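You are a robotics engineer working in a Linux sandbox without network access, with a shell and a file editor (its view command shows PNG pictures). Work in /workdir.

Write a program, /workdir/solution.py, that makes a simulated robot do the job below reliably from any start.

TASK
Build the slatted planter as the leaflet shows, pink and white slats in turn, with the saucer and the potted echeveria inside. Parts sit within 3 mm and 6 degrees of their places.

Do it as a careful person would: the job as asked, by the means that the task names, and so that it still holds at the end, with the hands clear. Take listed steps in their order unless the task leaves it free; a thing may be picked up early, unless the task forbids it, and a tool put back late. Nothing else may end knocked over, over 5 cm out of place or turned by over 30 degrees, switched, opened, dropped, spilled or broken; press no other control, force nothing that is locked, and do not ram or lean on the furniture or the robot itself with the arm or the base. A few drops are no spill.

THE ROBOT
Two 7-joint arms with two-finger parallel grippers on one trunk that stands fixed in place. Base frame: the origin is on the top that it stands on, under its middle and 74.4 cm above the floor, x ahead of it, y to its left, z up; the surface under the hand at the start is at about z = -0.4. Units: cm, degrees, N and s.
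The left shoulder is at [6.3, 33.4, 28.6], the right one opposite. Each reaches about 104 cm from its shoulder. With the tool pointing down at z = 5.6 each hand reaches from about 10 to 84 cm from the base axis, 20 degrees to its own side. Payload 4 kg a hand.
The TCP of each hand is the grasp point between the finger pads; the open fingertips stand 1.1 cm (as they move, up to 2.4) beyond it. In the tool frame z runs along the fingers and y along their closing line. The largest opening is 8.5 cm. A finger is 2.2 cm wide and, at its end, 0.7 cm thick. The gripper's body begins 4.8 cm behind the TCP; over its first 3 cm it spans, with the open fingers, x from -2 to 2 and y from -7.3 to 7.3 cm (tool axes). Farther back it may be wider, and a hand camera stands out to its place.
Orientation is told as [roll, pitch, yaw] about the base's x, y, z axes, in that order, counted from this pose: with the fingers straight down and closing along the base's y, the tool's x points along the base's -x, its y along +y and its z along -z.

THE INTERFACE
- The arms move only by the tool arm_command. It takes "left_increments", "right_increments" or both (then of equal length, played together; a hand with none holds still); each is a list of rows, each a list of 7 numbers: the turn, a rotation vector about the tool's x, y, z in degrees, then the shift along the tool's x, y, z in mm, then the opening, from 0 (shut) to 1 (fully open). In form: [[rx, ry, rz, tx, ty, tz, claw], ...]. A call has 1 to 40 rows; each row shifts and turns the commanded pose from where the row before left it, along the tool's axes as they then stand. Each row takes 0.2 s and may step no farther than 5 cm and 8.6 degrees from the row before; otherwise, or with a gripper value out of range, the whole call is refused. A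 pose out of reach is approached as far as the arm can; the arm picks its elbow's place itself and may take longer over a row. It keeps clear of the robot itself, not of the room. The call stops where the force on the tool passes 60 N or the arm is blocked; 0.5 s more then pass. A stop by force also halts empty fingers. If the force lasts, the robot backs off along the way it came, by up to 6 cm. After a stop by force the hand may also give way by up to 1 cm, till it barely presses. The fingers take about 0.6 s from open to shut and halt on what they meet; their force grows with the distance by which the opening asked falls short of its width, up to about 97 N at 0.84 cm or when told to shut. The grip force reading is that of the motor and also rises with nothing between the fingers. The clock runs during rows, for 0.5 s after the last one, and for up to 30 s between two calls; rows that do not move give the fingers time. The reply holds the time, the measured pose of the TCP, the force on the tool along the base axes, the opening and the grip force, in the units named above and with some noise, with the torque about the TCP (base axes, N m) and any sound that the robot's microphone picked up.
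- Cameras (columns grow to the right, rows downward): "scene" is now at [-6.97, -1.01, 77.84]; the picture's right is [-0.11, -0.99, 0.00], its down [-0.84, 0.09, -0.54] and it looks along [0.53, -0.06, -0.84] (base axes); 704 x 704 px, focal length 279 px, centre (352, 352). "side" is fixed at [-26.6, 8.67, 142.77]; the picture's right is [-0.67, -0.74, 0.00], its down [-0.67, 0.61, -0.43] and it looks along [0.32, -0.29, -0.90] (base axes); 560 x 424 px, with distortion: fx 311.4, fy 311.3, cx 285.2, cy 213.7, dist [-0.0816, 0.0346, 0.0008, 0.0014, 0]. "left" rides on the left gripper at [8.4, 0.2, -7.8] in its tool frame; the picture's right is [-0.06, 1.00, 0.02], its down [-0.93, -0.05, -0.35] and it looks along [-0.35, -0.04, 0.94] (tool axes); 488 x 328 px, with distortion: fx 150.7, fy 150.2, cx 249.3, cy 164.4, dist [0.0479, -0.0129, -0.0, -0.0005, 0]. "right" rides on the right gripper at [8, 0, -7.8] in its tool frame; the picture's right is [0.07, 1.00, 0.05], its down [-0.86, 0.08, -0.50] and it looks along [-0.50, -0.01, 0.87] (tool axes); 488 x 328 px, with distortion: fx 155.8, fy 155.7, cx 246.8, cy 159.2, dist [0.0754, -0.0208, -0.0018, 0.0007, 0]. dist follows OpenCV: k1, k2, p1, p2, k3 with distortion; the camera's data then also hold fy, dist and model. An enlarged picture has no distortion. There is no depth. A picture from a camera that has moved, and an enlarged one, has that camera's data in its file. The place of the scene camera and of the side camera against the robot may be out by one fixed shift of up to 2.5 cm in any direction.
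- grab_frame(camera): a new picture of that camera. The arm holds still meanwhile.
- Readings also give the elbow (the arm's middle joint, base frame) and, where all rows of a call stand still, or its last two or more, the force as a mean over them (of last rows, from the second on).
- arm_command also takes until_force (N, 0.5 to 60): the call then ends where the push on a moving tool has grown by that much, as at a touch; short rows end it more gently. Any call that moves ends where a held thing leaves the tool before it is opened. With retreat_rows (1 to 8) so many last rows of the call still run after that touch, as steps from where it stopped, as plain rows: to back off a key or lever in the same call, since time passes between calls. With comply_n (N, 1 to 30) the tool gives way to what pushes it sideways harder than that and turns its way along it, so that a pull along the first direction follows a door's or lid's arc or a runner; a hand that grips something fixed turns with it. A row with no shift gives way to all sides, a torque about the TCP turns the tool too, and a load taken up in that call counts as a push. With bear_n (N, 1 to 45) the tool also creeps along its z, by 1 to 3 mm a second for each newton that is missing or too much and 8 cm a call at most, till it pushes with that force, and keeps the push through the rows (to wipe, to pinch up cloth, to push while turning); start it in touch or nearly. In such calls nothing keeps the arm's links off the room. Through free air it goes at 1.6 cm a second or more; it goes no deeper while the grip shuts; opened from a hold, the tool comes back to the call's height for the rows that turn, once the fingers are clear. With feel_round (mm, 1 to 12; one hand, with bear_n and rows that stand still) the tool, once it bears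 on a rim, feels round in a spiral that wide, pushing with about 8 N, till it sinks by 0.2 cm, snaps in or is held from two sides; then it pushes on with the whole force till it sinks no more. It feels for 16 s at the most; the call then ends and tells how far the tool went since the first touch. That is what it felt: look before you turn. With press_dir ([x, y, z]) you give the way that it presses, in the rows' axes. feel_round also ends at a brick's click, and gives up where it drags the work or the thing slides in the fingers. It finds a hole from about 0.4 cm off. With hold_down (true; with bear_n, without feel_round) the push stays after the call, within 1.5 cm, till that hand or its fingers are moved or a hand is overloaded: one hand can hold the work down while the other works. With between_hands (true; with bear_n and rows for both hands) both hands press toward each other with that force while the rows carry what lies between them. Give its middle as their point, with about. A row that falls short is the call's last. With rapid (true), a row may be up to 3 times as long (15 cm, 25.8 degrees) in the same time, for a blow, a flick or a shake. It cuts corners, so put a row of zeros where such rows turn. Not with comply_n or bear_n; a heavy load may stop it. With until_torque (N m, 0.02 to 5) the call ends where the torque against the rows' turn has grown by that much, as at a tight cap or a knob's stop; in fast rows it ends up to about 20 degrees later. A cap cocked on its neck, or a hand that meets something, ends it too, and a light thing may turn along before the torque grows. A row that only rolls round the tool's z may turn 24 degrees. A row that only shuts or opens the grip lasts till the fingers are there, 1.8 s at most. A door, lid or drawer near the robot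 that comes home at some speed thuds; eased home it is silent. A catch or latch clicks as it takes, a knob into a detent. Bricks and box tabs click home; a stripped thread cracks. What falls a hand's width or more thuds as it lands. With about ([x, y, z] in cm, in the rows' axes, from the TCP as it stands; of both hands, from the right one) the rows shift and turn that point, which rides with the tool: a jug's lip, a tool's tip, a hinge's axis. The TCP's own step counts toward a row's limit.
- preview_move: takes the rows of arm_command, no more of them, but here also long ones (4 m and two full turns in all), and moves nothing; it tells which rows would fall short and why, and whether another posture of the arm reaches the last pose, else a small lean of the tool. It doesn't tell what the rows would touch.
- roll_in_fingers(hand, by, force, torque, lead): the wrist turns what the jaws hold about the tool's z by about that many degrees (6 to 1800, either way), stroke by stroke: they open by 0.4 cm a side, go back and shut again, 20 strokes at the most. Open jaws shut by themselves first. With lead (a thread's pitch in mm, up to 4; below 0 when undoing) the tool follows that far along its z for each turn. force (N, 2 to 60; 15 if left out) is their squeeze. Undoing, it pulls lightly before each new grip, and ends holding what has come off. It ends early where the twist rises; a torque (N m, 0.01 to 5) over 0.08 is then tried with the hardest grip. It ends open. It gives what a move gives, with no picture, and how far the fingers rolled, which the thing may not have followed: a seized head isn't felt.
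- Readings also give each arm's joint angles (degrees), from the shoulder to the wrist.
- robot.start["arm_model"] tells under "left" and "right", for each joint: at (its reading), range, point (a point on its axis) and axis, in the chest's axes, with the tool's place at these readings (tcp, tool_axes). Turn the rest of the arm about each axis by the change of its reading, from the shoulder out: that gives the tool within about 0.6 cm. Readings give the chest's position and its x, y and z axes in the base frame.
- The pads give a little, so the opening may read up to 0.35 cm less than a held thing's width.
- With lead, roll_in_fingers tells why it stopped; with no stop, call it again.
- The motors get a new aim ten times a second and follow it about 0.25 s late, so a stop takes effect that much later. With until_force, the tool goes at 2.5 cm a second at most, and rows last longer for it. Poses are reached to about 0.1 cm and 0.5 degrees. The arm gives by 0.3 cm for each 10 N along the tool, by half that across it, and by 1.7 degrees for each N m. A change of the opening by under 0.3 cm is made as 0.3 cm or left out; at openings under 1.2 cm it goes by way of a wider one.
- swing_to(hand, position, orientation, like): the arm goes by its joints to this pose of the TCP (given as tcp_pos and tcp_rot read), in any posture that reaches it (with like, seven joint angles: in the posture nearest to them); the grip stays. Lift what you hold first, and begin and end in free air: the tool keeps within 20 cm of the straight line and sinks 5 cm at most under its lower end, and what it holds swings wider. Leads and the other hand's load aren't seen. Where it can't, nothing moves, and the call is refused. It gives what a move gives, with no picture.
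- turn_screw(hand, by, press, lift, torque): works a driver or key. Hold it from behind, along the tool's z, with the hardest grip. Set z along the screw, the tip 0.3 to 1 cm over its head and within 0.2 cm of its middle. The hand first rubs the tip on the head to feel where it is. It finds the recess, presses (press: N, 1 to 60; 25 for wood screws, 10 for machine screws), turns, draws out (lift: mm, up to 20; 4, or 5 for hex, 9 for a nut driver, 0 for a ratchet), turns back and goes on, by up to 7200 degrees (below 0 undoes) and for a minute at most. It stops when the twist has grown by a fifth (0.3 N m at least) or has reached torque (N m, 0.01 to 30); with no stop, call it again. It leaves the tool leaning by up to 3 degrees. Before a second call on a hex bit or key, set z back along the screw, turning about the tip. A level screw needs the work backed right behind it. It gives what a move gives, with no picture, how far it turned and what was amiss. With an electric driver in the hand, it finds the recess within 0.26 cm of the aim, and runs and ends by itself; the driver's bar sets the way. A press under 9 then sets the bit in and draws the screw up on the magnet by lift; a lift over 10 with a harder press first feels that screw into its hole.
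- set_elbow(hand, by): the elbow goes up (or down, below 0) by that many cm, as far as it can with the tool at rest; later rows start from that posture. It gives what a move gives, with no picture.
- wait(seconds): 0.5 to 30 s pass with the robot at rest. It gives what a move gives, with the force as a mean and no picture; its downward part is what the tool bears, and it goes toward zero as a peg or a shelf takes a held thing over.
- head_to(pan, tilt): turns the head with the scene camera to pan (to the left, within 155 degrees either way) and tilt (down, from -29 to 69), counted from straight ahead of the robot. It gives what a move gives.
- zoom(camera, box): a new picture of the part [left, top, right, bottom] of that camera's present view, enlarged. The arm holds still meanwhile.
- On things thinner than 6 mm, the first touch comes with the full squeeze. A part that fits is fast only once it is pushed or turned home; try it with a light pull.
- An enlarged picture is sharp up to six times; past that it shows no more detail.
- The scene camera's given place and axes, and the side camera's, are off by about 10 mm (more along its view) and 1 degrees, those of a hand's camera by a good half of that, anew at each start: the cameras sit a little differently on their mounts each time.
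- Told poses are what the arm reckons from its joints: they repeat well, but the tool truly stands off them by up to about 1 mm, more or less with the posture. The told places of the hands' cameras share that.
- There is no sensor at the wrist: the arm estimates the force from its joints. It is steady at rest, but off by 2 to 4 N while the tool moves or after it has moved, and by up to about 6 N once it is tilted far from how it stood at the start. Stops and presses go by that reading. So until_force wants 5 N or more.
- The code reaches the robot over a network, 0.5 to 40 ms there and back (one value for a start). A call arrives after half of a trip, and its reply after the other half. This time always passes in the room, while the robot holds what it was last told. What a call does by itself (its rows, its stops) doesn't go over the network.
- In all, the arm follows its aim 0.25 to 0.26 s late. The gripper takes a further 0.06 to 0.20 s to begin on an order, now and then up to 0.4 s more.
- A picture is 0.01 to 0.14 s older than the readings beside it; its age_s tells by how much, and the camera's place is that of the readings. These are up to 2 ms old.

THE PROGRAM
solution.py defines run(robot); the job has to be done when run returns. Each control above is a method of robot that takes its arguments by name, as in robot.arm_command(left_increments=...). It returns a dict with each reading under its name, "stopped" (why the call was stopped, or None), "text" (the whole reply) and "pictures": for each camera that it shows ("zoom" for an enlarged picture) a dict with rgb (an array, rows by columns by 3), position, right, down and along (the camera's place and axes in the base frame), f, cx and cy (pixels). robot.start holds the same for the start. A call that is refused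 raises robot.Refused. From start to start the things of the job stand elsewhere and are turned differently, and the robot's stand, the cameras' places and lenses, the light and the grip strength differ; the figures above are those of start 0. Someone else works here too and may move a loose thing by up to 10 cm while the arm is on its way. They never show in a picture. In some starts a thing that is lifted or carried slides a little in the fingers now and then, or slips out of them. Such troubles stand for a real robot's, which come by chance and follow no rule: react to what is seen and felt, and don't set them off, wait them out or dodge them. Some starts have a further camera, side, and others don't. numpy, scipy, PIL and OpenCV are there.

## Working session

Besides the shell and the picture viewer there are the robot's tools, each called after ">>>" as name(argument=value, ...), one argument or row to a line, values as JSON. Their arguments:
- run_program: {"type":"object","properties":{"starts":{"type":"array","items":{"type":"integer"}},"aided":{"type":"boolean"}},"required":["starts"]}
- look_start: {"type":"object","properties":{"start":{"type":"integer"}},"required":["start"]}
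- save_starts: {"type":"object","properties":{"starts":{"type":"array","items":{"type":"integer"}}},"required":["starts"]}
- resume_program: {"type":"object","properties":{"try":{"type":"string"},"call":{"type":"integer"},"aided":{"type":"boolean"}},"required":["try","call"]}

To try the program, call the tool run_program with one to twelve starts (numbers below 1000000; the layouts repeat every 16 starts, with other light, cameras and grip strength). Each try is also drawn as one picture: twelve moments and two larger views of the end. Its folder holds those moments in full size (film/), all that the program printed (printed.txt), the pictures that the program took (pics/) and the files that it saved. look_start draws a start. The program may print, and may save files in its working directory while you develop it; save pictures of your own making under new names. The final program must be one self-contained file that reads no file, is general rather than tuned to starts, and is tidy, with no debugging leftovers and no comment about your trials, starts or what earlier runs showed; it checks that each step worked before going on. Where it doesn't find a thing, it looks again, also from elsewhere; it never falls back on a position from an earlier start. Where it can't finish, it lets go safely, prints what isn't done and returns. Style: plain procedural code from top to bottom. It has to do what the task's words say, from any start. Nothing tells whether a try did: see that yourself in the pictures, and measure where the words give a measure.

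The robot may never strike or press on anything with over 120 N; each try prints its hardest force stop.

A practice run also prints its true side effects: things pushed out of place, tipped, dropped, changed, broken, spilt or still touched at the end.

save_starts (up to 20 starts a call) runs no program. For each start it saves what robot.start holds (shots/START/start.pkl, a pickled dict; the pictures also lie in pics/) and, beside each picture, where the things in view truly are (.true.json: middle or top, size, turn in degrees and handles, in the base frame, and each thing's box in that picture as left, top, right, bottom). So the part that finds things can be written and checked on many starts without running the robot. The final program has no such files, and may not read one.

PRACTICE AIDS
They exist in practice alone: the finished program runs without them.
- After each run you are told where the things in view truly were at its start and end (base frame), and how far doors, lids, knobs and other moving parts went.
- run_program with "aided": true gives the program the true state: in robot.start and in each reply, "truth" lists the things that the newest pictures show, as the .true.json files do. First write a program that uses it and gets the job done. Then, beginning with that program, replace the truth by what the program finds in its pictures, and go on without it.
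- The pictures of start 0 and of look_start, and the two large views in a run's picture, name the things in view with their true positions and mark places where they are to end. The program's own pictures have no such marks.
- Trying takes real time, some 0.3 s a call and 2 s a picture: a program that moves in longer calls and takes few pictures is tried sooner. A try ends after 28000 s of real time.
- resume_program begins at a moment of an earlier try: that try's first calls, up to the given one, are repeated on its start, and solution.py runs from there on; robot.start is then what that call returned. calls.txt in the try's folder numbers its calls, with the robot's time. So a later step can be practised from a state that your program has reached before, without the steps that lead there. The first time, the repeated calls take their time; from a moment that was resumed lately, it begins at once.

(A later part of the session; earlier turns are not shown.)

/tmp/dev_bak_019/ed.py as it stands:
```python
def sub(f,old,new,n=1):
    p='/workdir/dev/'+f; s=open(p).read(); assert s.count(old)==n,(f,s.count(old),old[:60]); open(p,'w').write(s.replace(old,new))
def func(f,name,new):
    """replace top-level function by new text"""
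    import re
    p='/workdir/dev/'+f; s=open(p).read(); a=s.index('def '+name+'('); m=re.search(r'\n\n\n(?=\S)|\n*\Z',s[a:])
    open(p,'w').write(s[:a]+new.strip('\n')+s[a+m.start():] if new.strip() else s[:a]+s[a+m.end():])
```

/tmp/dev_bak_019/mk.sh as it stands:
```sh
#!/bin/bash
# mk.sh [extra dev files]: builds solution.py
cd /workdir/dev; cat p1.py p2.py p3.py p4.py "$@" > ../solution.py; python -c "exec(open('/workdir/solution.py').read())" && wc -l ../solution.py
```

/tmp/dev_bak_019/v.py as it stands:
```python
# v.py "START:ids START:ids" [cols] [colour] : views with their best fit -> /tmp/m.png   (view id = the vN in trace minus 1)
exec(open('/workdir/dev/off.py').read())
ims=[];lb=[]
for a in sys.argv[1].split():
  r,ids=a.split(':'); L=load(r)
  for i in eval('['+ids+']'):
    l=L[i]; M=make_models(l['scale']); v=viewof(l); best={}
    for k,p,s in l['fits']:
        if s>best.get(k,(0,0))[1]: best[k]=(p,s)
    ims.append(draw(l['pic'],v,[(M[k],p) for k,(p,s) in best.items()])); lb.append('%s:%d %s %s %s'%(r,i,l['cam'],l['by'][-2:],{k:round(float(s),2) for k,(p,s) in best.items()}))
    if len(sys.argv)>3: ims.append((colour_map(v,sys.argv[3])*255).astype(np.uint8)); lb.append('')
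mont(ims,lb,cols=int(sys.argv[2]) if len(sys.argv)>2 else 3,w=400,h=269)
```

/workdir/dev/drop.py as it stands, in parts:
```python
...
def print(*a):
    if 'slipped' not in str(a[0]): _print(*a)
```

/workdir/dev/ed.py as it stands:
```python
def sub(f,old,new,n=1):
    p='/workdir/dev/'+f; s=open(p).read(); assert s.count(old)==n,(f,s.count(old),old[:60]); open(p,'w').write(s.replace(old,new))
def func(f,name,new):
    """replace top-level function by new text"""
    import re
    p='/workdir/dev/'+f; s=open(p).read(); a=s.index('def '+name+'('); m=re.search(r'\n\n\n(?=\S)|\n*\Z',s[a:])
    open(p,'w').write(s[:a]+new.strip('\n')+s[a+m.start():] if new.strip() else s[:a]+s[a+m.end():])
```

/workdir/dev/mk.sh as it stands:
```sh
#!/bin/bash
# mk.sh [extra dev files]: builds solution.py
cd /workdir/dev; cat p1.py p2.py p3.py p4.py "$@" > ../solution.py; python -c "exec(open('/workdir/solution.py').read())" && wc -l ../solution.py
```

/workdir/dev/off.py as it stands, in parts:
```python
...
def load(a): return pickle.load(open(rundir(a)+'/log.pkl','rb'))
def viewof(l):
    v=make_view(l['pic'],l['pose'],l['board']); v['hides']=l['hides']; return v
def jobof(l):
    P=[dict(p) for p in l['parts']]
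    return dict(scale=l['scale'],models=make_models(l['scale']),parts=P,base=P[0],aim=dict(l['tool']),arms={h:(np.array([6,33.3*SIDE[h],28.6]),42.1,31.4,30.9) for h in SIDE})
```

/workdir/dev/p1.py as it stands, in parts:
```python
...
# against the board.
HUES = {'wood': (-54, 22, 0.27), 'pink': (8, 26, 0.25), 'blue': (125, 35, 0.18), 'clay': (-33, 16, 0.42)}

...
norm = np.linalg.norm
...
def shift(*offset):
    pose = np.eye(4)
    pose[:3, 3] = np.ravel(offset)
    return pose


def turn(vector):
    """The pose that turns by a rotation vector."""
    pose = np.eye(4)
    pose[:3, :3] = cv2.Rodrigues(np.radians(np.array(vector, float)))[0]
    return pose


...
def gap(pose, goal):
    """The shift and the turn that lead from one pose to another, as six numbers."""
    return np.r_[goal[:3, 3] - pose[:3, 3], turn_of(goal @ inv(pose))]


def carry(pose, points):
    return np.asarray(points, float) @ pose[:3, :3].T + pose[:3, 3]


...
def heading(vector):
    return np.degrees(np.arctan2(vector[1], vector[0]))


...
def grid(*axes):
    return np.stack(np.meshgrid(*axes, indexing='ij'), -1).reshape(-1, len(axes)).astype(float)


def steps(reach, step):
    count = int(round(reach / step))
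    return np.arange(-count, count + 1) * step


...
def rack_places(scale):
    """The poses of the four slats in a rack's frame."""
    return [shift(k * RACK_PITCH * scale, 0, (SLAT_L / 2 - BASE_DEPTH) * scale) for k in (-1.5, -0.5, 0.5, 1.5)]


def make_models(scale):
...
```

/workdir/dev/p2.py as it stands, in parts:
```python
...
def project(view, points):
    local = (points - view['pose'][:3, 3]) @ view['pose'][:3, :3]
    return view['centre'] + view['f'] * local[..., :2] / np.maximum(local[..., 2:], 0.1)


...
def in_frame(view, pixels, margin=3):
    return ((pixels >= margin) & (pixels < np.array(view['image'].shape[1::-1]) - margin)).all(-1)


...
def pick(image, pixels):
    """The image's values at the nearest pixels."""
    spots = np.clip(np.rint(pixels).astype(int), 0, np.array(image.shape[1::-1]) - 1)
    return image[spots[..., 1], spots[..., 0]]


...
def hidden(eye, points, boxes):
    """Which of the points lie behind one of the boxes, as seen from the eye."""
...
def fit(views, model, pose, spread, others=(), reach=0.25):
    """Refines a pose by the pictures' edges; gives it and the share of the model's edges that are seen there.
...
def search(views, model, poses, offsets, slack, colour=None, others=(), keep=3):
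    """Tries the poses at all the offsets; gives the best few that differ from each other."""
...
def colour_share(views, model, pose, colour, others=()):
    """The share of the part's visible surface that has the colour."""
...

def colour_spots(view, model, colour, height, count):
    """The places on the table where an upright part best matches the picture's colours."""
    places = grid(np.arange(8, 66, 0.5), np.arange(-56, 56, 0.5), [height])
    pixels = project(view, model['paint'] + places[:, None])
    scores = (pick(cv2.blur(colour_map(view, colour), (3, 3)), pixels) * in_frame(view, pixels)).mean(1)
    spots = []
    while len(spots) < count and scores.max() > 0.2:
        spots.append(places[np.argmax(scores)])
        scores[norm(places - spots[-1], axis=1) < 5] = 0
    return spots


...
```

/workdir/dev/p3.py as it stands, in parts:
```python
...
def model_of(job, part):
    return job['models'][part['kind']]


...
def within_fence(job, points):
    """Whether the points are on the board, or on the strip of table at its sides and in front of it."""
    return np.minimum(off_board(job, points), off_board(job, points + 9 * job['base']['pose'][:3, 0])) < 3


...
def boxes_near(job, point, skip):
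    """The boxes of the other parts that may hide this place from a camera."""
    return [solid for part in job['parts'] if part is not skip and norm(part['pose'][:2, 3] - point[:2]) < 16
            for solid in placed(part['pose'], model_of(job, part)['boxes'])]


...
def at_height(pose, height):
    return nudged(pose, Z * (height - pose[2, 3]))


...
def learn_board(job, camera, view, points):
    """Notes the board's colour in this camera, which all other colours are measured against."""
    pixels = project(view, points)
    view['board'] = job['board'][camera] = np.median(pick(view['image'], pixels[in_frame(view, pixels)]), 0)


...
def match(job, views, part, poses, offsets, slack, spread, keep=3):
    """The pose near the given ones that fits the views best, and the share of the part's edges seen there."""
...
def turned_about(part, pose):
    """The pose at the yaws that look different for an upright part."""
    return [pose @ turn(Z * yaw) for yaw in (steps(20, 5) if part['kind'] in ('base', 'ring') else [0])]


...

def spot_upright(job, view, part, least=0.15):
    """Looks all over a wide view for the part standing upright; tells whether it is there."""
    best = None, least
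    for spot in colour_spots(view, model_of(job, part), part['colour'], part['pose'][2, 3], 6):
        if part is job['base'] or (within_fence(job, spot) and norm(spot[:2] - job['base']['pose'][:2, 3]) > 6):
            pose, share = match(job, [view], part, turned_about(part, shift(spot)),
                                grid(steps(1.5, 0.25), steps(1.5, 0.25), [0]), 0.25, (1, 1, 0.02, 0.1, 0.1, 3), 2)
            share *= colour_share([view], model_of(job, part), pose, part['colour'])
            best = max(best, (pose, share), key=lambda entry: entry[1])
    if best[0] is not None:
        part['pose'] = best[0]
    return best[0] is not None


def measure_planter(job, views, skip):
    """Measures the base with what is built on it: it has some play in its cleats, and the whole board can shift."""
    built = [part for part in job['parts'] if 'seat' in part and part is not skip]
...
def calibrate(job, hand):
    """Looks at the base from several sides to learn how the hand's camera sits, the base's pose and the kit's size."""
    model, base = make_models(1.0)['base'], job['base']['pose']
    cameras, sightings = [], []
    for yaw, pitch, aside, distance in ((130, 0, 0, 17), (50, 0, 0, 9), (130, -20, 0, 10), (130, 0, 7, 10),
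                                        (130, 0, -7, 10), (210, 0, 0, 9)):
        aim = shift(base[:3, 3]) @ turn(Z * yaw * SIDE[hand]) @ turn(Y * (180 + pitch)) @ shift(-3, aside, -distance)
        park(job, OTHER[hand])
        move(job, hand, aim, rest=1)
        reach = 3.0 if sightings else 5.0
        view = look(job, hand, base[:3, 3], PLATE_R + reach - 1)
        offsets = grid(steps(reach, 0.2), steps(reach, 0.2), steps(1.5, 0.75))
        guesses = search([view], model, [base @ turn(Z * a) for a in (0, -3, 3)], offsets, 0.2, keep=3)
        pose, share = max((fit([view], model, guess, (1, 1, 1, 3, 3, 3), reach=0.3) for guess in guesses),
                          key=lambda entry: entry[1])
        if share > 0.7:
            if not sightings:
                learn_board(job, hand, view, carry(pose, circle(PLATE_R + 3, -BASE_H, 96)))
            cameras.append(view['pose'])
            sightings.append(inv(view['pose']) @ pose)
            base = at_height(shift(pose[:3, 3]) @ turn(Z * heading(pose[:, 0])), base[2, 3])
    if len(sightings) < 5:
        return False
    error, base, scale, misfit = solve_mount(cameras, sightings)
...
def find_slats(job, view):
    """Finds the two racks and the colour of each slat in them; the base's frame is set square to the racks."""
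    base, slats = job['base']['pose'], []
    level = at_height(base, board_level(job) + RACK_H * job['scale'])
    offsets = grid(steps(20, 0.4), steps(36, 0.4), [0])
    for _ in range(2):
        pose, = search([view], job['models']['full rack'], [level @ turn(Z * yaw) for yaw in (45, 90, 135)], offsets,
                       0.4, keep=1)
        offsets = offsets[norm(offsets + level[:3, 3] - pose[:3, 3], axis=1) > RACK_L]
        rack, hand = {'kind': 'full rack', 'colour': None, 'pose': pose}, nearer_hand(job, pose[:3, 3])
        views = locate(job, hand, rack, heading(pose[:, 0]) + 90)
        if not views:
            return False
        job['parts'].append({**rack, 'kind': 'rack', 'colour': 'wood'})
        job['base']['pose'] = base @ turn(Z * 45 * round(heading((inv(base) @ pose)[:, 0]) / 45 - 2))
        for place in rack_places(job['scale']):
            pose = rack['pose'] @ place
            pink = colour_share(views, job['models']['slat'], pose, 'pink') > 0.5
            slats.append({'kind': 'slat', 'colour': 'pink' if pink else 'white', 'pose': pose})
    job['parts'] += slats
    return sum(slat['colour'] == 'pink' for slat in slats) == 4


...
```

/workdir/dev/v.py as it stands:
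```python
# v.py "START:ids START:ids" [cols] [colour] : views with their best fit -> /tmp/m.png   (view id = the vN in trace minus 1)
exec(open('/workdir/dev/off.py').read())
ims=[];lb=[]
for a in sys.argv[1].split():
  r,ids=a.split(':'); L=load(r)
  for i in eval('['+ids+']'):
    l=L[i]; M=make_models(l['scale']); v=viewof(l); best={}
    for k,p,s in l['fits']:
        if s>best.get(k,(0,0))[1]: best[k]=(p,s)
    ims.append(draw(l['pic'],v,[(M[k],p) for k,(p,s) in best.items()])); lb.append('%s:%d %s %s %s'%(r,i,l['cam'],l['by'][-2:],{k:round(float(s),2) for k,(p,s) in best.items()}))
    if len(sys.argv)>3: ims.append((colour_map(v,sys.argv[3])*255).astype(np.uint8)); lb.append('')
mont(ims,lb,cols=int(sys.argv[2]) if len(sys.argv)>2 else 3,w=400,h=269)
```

View /tmp/m.png

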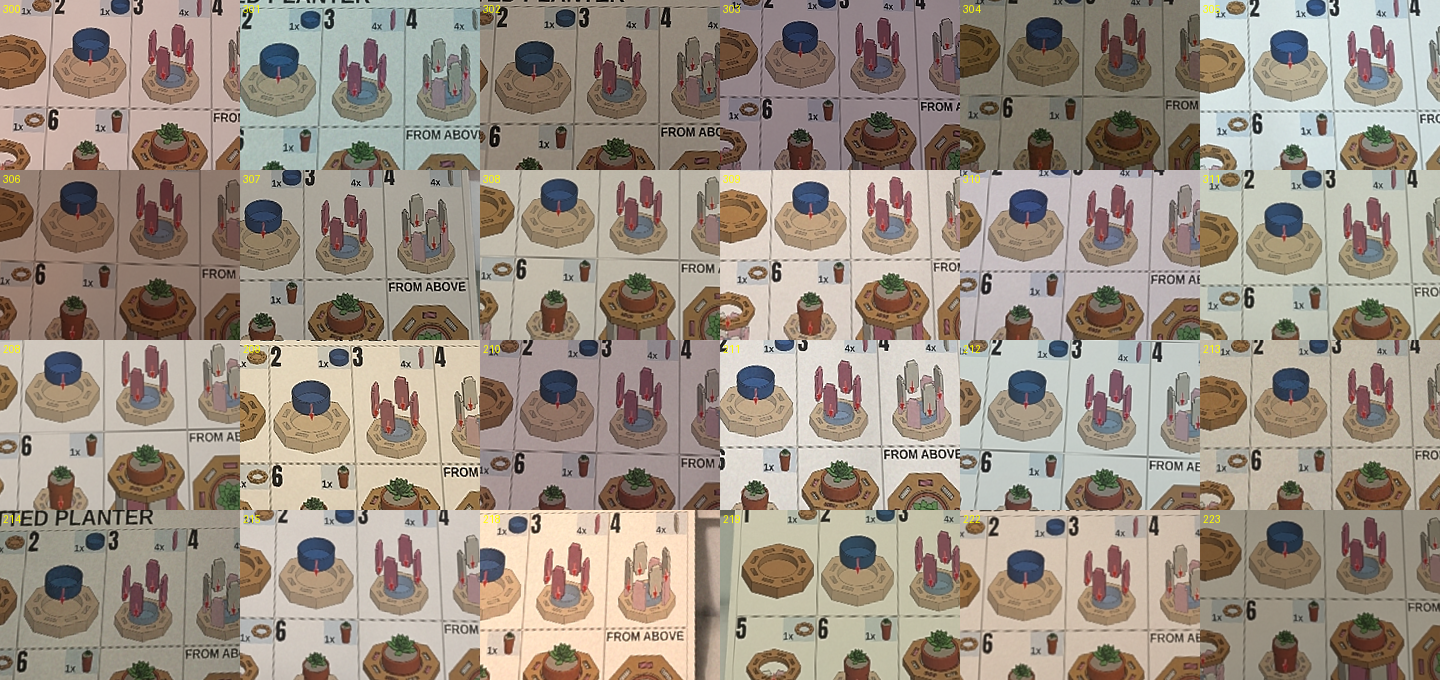

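```bash
cd /workdir/dev && python v.py "024_start423:0,1,2,3,4,5,6 024_start313:-1,-2" 3
```

```text
(no output)
```

View /tmp/m.png

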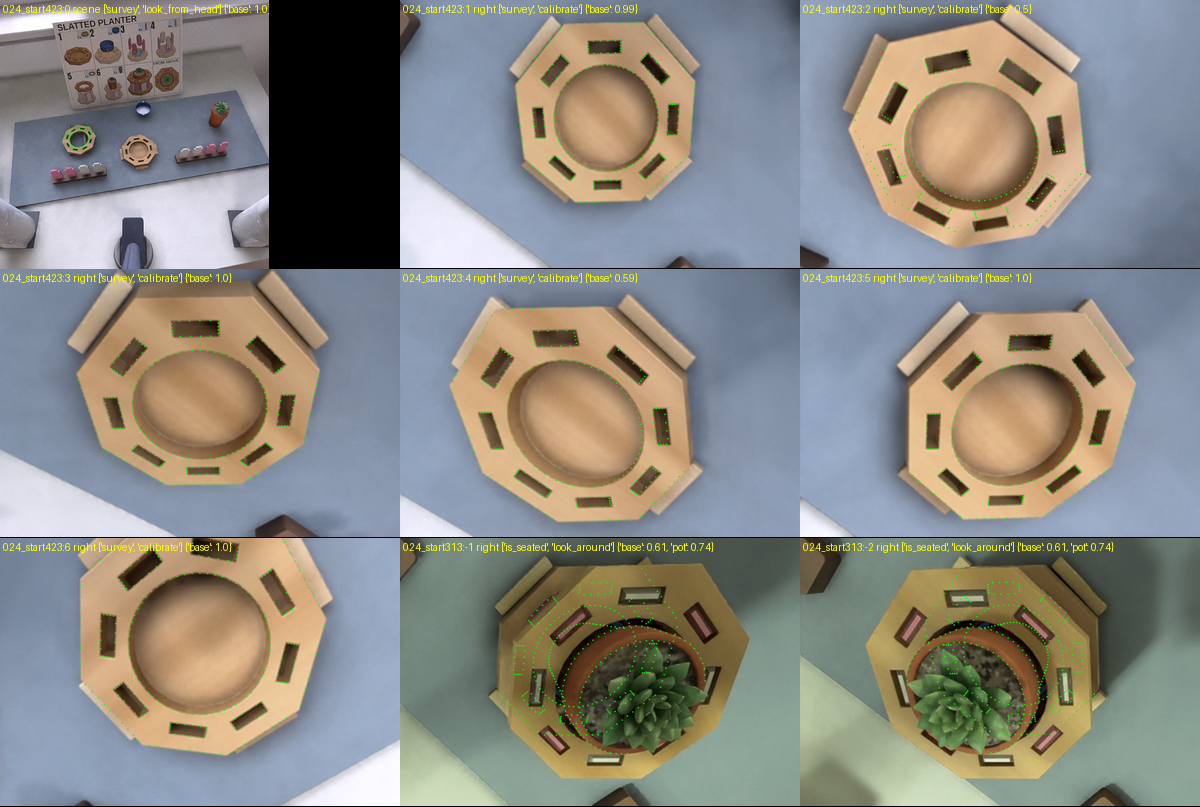

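```bash
cd /workdir/dev && python - <<'EOF'
from ed import *
sub('p3.py',"""        offsets = grid(steps(reach, 0.2), steps(reach, 0.2), steps(1.5, 0.75))
        guesses = search([view], model, [base @ turn(Z * a) for a in (0, -3, 3)], offsets, 0.2, keep=3)
        pose, share = max((fit([view], model, guess, (1, 1, 1, 3, 3, 3), reach=0.3) for guess in guesses),
                          key=lambda entry: entry[1])
""","""        poses = [base @ shift(0, 0, z) @ turn(Z * angle) for z, angle in product(steps(4, 0.5), steps(3, 3))]
        guesses = search([view], model, poses, grid(steps(reach, 0.2), steps(reach, 0.2), [0]), 0.2, keep=5)
        guesses = [fit([view], model, guess, (1, 1, 1, 3, 3, 3), reach=0.3)[0] for guess in guesses]
        pose, share = max((fit([view], model, guess, (1, 1, 1, 3, 3, 3), reach=0.15) for guess in guesses),
                          key=lambda entry: entry[1])
""")
EOF
cat > /tmp/c.py <<'EOF'
exec(open('/workdir/dev/off.py').read())
model=make_models(1.0)['base']
for d in sys.argv[1:]:
    L=pickle.load(open(d+'/log.pkl','rb')); out=[]; t=time.time(); cam=None
    for l in L[1:13]:
        if 'calibrate' not in l['by']: break
        if l['cam']!=cam: base=l['parts'][0]['pose']; reach=5.0; cam=l['cam']
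        view=viewof(l)
        poses = [base @ shift(0, 0, z) @ turn(Z * angle) for z, angle in product(steps(4, 0.5), steps(3, 3))]
        guesses = search([view], model, poses, grid(steps(reach, 0.2), steps(reach, 0.2), [0]), 0.2, keep=5)
        guesses = [fit([view], model, guess, (1, 1, 1, 3, 3, 3), reach=0.3)[0] for guess in guesses]
        pose, share = max((fit([view], model, guess, (1, 1, 1, 3, 3, 3), reach=0.15) for guess in guesses), key=lambda entry: entry[1])
        old=max(l['fits'],key=lambda f:f[2])
        out.append([old[2],share,abs(gap(base,pose)[:2]).max()/reach,gap(base,pose)[2],gap(base,pose)[5],norm(gap(old[1],pose)[:3]),norm(gap(old[1],pose)[3:])])
        base = at_height(shift(pose[:3, 3]) @ turn(Z * heading(pose[:, 0])), base[2, 3]); reach=3.0
    o=np.array(out); print(d[-8:],'min share',o[:,:2].min(0),'max',abs(o[:,2:]).max(0),round(time.time()-t),flush=True); del L
EOF
python /tmp/c.py ../runs/024_*; cd ../runs; grep -h solve_mount 0[12]*/trace.txt | sed -E 's/.*-> \(\[([^]]*)\].*/\1/' > /tmp/err.txt; python -c "
import numpy as np; e=np.loadtxt('/tmp/err.txt'); print(len(e), e.mean(0).round(2), e.std(0).round(2), abs(e).max(0))"
```

```text
start312 min share [0.97 0.97] max [0.28 2.27 0.44 0.   0.27] 9
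start313 min share [0.96 0.96] max [0.43 0.75 0.38 0.   0.07] 9
start314 min share [0.97 0.97] max [0.53 1.2  0.18 0.   0.1 ] 9
start315 min share [0.98 0.98] max [0.65 0.94 0.69 0.   0.07] 8
start416 min share [0.98 0.98] max [0.32 1.05 0.8  0.   0.05] 8
start417 min share [0.97 0.97] max [0.32 1.44 0.67 0.   0.05] 8
start418 min share [0.98 0.98] max [0.41 1.47 0.64 0.   0.11] 9
start419 min share [0.97 0.97] max [0.43 0.84 1.05 0.   0.06] 9
start420 min share [0.98 0.98] max [0.42 0.28 0.72 0.   0.13] 9
start421 min share [0.96 0.96] max [0.27 1.54 2.13 0.01 0.3 ] 9
start422 min share [0.97 0.97] max [0.34 1.27 0.28 0.01 0.08] 9
start423 min share [0.5  0.97] max [0.55 2.63 0.15 0.4  8.96] 4
150 [-0.09 -0.07  0.01 -0.09 -0.   -0.03] [0.37 0.33 0.69 0.32 0.31 0.33] [1.11 1.33 1.76 1.   1.   1.29]
```

```bash
cd /workdir/dev && cat > st.py <<'EOF'
# st.py DIRS: margins of the survey
exec(open('/workdir/dev/off.py').read())
rows=[];names=[]
for d in sys.argv[1:]:
    try: L=pickle.load(open(d+'/log.pkl','rb'))
    except Exception: continue
    if len(L)<19 or L[0]['cam']!='scene': continue
    i=next(k for k,l in enumerate(L) if len(l['parts'])==14); job=jobof(L[i]); B=job['base']['pose']
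    e=abs(gap(L[1]['parts'][0]['pose'],B)[:2]).max()
    R=[l for l in L[:i] if l['by'][-1]=='look_around']; pk=[]; rs=[]
    if len(R)!=4: print(d,'survey repeated'); continue
    for k in (0,2):
        views=[viewof(l) for l in R[k:k+2]]; f=max(R[k]['fits'],key=lambda f:f[2]); rs.append(f[2])
        pk+=[colour_share(views,job['models']['slat'],f[1]@p,'pink') for p in rack_places(job['scale'])]
    pk=np.sort(pk); v=viewof(L[0]); job['board']={}
    learn_board(job,'scene',v,35*X+grid(steps(12,.5),steps(32,.5),[0]))
    sc=sorted([(f[2]*colour_share([v],make_models(1.)['base'],f[1],'wood'),norm(gap(f[1],B)[:2])) for f in L[0]['fits'][:12] if f[0]=='base'])
    bb=max(s for s,dd in sc if dd<7); bo=max([s for s,dd in sc if dd>7]+[0])
    seen=[f for f in L[0]['fits'] if f[0]=='base'][-1][1]; v['pose']=shift(B[:3,3]-seen[:3,3])@v['pose']; sp=[]
    for p in job['parts'][-3:]:
        f=[f for f in L[0]['fits'] if f[0]==p['kind']]; s=[x[2]*colour_share([v],model_of(job,p),x[1],p['colour']) for x in f]; k=np.argmax(s)
        sp+=[s[k],s[k]-max([0]+[a for a,x in zip(s,f) if norm(gap(x[1],f[k][1])[:2])>3])]
    rows.append([e,gap(seen,B)[2],bb,bb-bo,min(rs),pk[3],pk[4]]+sp); names.append(d[-12:]); del L
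r=np.array(rows); print(len(r))
for n,c in zip('sceneerr dz base basemargin rackshare whitemax pinkmin pot potm saucer saucerm ring ringm'.split(),r.T):
    o=np.argsort(c); print(n,c[o[:4]],np.median(c).round(2),c[o[-4:]],names[o[0]],names[o[-1]])
EOF
python st.py ../runs/01[2349]_* ../runs/02[34]_*
```

```text
Traceback (most recent call last):
  File "/workdir/dev/st.py", line 8, in <module>
    i=next(k for k,l in enumerate(L) if len(l['parts'])==14); job=jobof(L[i]); B=job['base']['pose']
StopIteration
```

```bash
cd /workdir/dev && sed -i "s/if len(L)<19 or L\[0\]\['cam'\]!='scene': continue/if len(L)<19 or L[0]['cam']!='scene' or len(L[-1]['parts'])<14: continue/" st.py && python st.py ../runs/01[2349]_* ../runs/02[34]_*
```

```text
67
sceneerr [0.21 0.3  0.45 0.46] 1.45 [2.98 3.04 3.39 3.73] 013_start101 019_start214
dz [-2.01 -1.75 -1.33 -1.32] 0.45 [2.94 2.95 2.95 2.96] 019_start208 /012_start12
base [0.5  0.52 0.54 0.56] 0.94 [1. 1. 1. 1.] s/012_start5 014_start204
basemargin [0.16 0.18 0.19 0.19] 0.35 [0.41 0.42 0.42 0.43] s/012_start5 023_start308
rackshare [0.58 0.61 0.61 0.62] 0.71 [0.78 0.79 0.79 0.8 ] /012_start12 019_start219
whitemax [0. 0. 0. 0.] 0.0 [0.   0.01 0.01 0.03] /012_start12 013_start109
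pinkmin [0.56 0.63 0.64 0.65] 1.0 [1. 1. 1. 1.] /012_start17 024_start315
pot [0.06 0.1  0.14 0.14] 0.36 [0.57 0.58 0.58 0.66] 024_start419 013_start101
potm [0.03 0.06 0.1  0.13] 0.34 [0.51 0.55 0.57 0.66] /012_start19 013_start101
saucer [0.05 0.07 0.08 0.09] 0.24 [0.45 0.49 0.5  0.52] 019_start214 014_start205
saucerm [0.04 0.05 0.07 0.08] 0.23 [0.45 0.49 0.5  0.52] 019_start209 014_start205
ring [0.21 0.25 0.26 0.26] 0.59 [1. 1. 1. 1.] 013_start105 019_start211
ringm [0.21 0.25 0.26 0.26] 0.59 [1. 1. 1. 1.] 013_start105 019_start211
```

```bash
cd /workdir/dev && sed -i "s/; v\['pose'\]=shift(B\[:3,3\]-seen\[:3,3\])@v\['pose'\]//" st.py && python st.py ../runs/01[2349]_* ../runs/02[34]_* | tail -6; cat > hu.py <<'EOF'
# hue and strength of each colour per run and camera
exec(open('/workdir/dev/off.py').read())
R={}
def note(key,v,model,pose,name,others=[]):
    P=carry(pose,model['paint']); px=project(v,P); px=px[in_frame(v,px)&~hidden(v['pose'][:3,3],P,v['hides']+others)]
    if len(px)<5: return
    s=pick(v['image'],px)-v['board']; r,b=np.median(s[:,0]-s[:,1]),np.median(s[:,2]-s[:,1])
    R.setdefault(key,[]).append((heading((r,b)),np.hypot(r,b),colour_share([v],model,pose,key[0],others),name))
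for d in sys.argv[1:]:
    L=pickle.load(open(d+'/log.pkl','rb'))
    if len(L)<19 or L[0]['cam']!='scene' or len(L[-1]['parts'])<14: continue
    job=jobof(L[18]); M=job['models']; v=viewof(L[0]); job['board']={}; learn_board(job,'scene',v,35*X+grid(steps(12,.5),steps(32,.5),[0]))
    for p in job['parts'][-3:]:
        f=max([f for f in L[0]['fits'] if f[0]==p['kind']],key=lambda x:x[2]*colour_share([v],M[p['kind']],x[1],p['colour']))
        note((p['colour'],'scene'),v,M[p['kind']],f[1],d[8:])
    for i,l in enumerate(L):
        if l['by'][-1]=='close_on' and l['fits'] and l['fits'][-1][2]>.5:
            k,pose,_=l['fits'][0]; p=min([q for q in l['parts'] if q['kind']==k],key=lambda q:norm(gap(q['pose'],pose)[:3]))
            note((p['colour'],'hand'),viewof(l),M[k],pose,d[8:]+':%d'%i,boxes_near({'parts':l['parts'],'models':M},pose[:3,3],p))
    del L
for k,rows in sorted(R.items()):
    a=np.array([r[:3] for r in rows]); print(k,len(a),HUES.get(k[0]),'hue',np.percentile(a[:,0],[0,2,50,98,100]).round(),'str',np.percentile(a[:,1],[0,2,50,100]),'share',np.percentile(a[:,2],[0,2,5,10,50]),[rows[i][3] for i in np.argsort(a[:,2])[:2]])
EOF
python hu.py ../runs/01[2349]_* ../runs/02[34]_*
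```

```text
pot [0.27 0.33 0.35 0.37] 0.68 [0.78 0.79 0.81 0.83] 024_start419 /012_start15
potm [0.22 0.27 0.35 0.37] 0.66 [0.76 0.77 0.79 0.83] /012_start26 /012_start15
saucer [0.3  0.3  0.33 0.35] 0.5 [0.63 0.63 0.65 0.68] 013_start105 019_start219
saucerm [0.3  0.3  0.33 0.34] 0.5 [0.63 0.63 0.65 0.68] 013_start105 019_start219
ring [0.85 0.87 0.92 0.97] 1.0 [1. 1. 1. 1.] 023_start308 024_start421
ringm [0.85 0.87 0.92 0.97] 1.0 [1. 1. 1. 1.] 023_start308 024_start421
('blue', 'hand') 93 (125, 35, 0.18) hue [110. 115. 124. 133. 133.] str [0.28 0.3  0.35 0.45] share [0.68 0.73 0.75 0.79 0.88] ['019_start218:35', '023_start307:19']
('blue', 'scene') 67 (125, 35, 0.18) hue [112. 113. 122. 132. 132.] str [0.13 0.2  0.33 0.47] share [0.46 0.52 0.62 0.66 0.85] ['013_start105', '012_start5']
('clay', 'hand') 91 (-33, 16, 0.42) hue [-49. -45. -32. -22. -20.] str [0.51 0.53 0.64 0.78] share [0.37 0.56 0.57 0.6  0.65] ['024_start420:107', '013_start30:122']
('clay', 'scene') 67 (-33, 16, 0.42) hue [-44. -40. -30. -18. -17.] str [0.48 0.51 0.59 0.78] share [0.31 0.37 0.47 0.62 0.79] ['024_start419', '012_start26']
('pink', 'hand') 418 (8, 26, 0.25) hue [-8. -4.  9. 16. 46.] str [0.05 0.34 0.48 0.57] share [0.26 0.84 0.89 0.94 1.  ] ['023_start302:45', '019_start214:87']
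('white', 'hand') 353 None hue [-72. -55. -43. -33.  11.] str [0.03 0.1  0.14 0.22] share [0.61 0.9  0.99 1.   1.  ] ['019_start222:155', '014_start201:111']
('wood', 'hand') 89 (-54, 22, 0.27) hue [-60. -59. -51. -42. -42.] str [0.37 0.37 0.47 0.57] share [0.92 0.95 0.96 0.97 1.  ] ['019_start213:195', '019_start219:189']
('wood', 'scene') 67 (-54, 22, 0.27) hue [-62. -60. -51. -42. -42.] str [0.3  0.31 0.41 0.54] share [0.85 0.89 0.97 1.   1.  ] ['023_start308', '013_start105']
```

```bash
cd /workdir/dev && python - <<'EOF'
from ed import *
sub('p1.py',"'clay': (-33, 16, 0.42)","'clay': (-31, 19, 0.44)")
sub('p3.py',"reach = 3.0 if sightings else 5.0","reach = 3.0 if sightings else 7.0")
sub('p3.py',"pose, 'pink') > 0.5","pose, 'pink') > 0.2")
sub('p2.py','''def colour_spots(view, model, colour, height, count):
    """The places on the table where an upright part best matches the picture's colours."""
    places = grid(np.arange(8, 66, 0.5), np.arange(-56, 56, 0.5), [height])
''','''def colour_spots(view, model, colour, places, count):
    """Those of the places where an upright part best matches the picture's colours."""
''')
func('p3.py','spot_upright','''
def spot_upright(job, view, part, least=0.15):
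    """Looks all over a wide view for the part standing upright; tells whether it is there."""
    places = grid(np.arange(8, 66, 0.5), np.arange(-56, 56, 0.5), [part['pose'][2, 3]])
    if part is not job['base']:
        places = places[within_fence(job, places) & (norm(places[:, :2] - job['base']['pose'][:2, 3], axis=1) > 6)]
    best = None, least
    for spot in colour_spots(view, model_of(job, part), part['colour'], places, 8):
        pose, share = match(job, [view], part, turned_about(part, shift(spot)),
                            grid(steps(1.5, 0.25), steps(1.5, 0.25), [0]), 0.25, (1, 1, 0.02, 0.1, 0.1, 3), 2)
        share *= colour_share([view], model_of(job, part), pose, part['colour'])
        best = max(best, (pose, share), key=lambda entry: entry[1])
    if best[0] is not None:
        part['pose'] = best[0]
    return best[0] is not None
''')
EOF
cd ../runs;  t(){ awk -v a=$2 -v b=$3 '{v=substr($2,2)+0} v>=a && v<=b' $(ls -d 024_*$1)/trace.txt | cut -c1-200; }; t 416 52 61 | grep -v " match "; echo; t 417 67 87 | grep -v " match "; grep solve_mount 024_*41[67]/trace.txt 023*306/trace.txt | cut -c1-200
```

```text
 239.8 v53   choose_grip slat/pink@[26.64 19.98  4.36] -> (0.80 left grip([ 0.   0.  -3.3  0.  -0.   0. ] w0.58 o2.5 build)) 
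 251.2 v54   close_on left slat/pink@[26.64 19.98  4.36] -> True 
 256.4 v54   carry_to left slat/pink@[26.64 19.98  4.35] -> True 
 256.4 v55   held True change [ 0.   -0.04  0.   -0.14  0.   -0.  ] shares [0.73] w 0.55 27.2 
 257.9 v56   held True change [-0.   -0.04 -0.   -0.04  0.   -0.07] shares [0.66] w 0.55 27.9 
 257.9 v57   planter True [-0.11 -0.06 -0.77] [0.87 0.87 0.68]
 262.9 v57   lower_into left -> 0.71 
 264.0 v58   held True change [ 0.    0.02  0.    0.16  0.   -0.01] shares [0.66] w 0.55 27.5 
 265.2 v59   held True change [ 0.   -0.04  0.    0.01  0.   -0.01] shares [0.73] w 0.55 27.3 
 265.2 v60   planter True [-0.1  -0.05 -0.77] [0.82 0.82 0.76]
 270.8 v60   lower_into left -> 0.06 

 284.6 v68   choose_grip slat/white@[ 33.79 -28.16   4.47] -> (0.94 right grip([ 0.   0.  -3.4  0.  -0.   0. ] w0.60 o2.5 build)) 
 296.5 v69   close_on right slat/white@[ 33.79 -28.16   4.47] -> True 
 302.7 v69   carry_to right slat/white@[ 33.8  -28.16   4.47] -> True 
 302.7 v70   held True change [0.   0.03 0.   0.24 0.   0.19] shares [0.68] w 0.59 37.6 
 304.3 v71   held True change [-0.   -0.02 -0.   -0.04  0.    0.05] shares [0.66] w 0.59 37.6 
 304.3 v72   planter True [-0.12  0.11 -0.54] [0.81 0.81 0.8 ]
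 309.3 v72   lower_into right -> 0.75 
 310.4 v73   held True change [ 0.   -0.02  0.    0.02  0.    0.05] shares [0.61] w 0.59 37.7 
 311.6 v74   held True change [0.   0.03 0.   0.05 0.   0.02] shares [0.62] w 0.59 37.3 
 311.6 v75   planter True [-0.09  0.1  -0.14] [0.82 0.82 0.49]
 316.3 v75   lower_into right -> -0.01 
 321.5 v77   planter True [-0.1   0.09  0.17] [0.77 0.77 0.27]
 321.5 v77   seated True [('[ 0.01  0.02  0.01 -0.35  0.18  0.47]', np.float64(0.75))] 
 321.5 v77  install slat/white@[ 33.81 -28.17   4.45] -> True cpu4
 321.5 v77  > install slat/white@[26.15  6.35  4.46]
 321.5 v77   choose_grip slat/white@[26.15  6.35  4.46] -> (1.11 left grip([ 0.   0.  -3.4  0.  -0.   0. ] w0.60 o2.5 build)) 
 333.6 v79   choose_grip slat/white@[26.18  6.35  4.47] -> (0.81 left grip([ 0.   0.  -3.4  0.  -0.   0. ] w0.60 o2.5 build)) 
 345.2 v80   close_on left slat/white@[26.18  6.35  4.47] -> True 
 349.0 v80   carry_to left slat/white@[26.16  6.35  4.47] -> True 
 349.0 v81   held True change [ 0.   -0.01  0.    0.42 -0.    0.24] shares [0.66] w 0.59 37.9 
 350.6 v82   held True change [ 0.   -0.03  0.   -0.01 -0.   -0.06] shares [0.55] w 0.59 37.6 
 350.6 v83   planter True [-0.07  0.16  0.16] [0.79 0.79 0.51]
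 355.8 v83   lower_into left -> 0.72 
 356.9 v84   held True change [ 0.    0.05  0.   -0.04 -0.   -0.03] shares [0.52] w 0.59 37.0 
 358.1 v85   held True change [ 0.   -0.02  0.   -0.08 -0.    0.04] shares [0.63] w 0.59 37.8 
 358.1 v86   planter True [-0.14  0.11 -0.14] [0.75 0.75 0.75]
 363.4 v86    off [ 0.07 -0.    0.34  0.02 -0.   -0.11]
 363.4 v86   lower_into left -> -0.01 
 364.9 v86   off [ 0.07  0.01  0.33  0.02 -0.   -0.01]
024_start416/trace.txt:  27.6 v7     solve_mount  -> ([ 0.22 -0.3   1.06 -0.35 -0.28  0.36] [30.75  2.7   2.11  0.    0.   -1.88] 1.00 0.34) 
024_start416/trace.txt:  55.2 v13    solve_mount  -> ([ 0.4   0.19 -0.02 -0.13  0.35  0.62] [30.8   2.71  2.23  0.    0.   -2.11] 1.00 0.43) 
024_start417/trace.txt:  25.7 v7     solve_mount  -> ([ 0.22 -0.11  0.5   0.18  0.02  0.27] [33.91 -5.81  2.23  0.    0.   12.53] 1.03 0.32) 
024_start417/trace.txt:  53.4 v13    solve_mount  -> ([ 0.11 -0.23 -0.69 -0.31 -0.18 -0.07] [33.94 -5.77  2.29  0.    0.   12.5 ] 1.03 0.36) 
023_start306/trace.txt:  35.2 v7     solve_mount  -> ([ 0.37  0.07 -0.02 -0.1   0.12 -0.06] [29.34  8.38  2.23  0.    0.    4.43] 0.97 0.40) 
023_start306/trace.txt:  63.2 v13    solve_mount  -> ([0.18 0.01 0.33 0.19 0.38 0.17] [29.39  8.36  2.12  0.    0.    4.38] 0.98 0.47) 
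```

```bash
cd /workdir/dev && ./mk.sh hook.py && du -sh ../runs && df -h /workdir | tail -1
```

```text
1577 ../solution.py
8.0G	../runs
/dev/vda        252G  9.5G   72G  12% /
```

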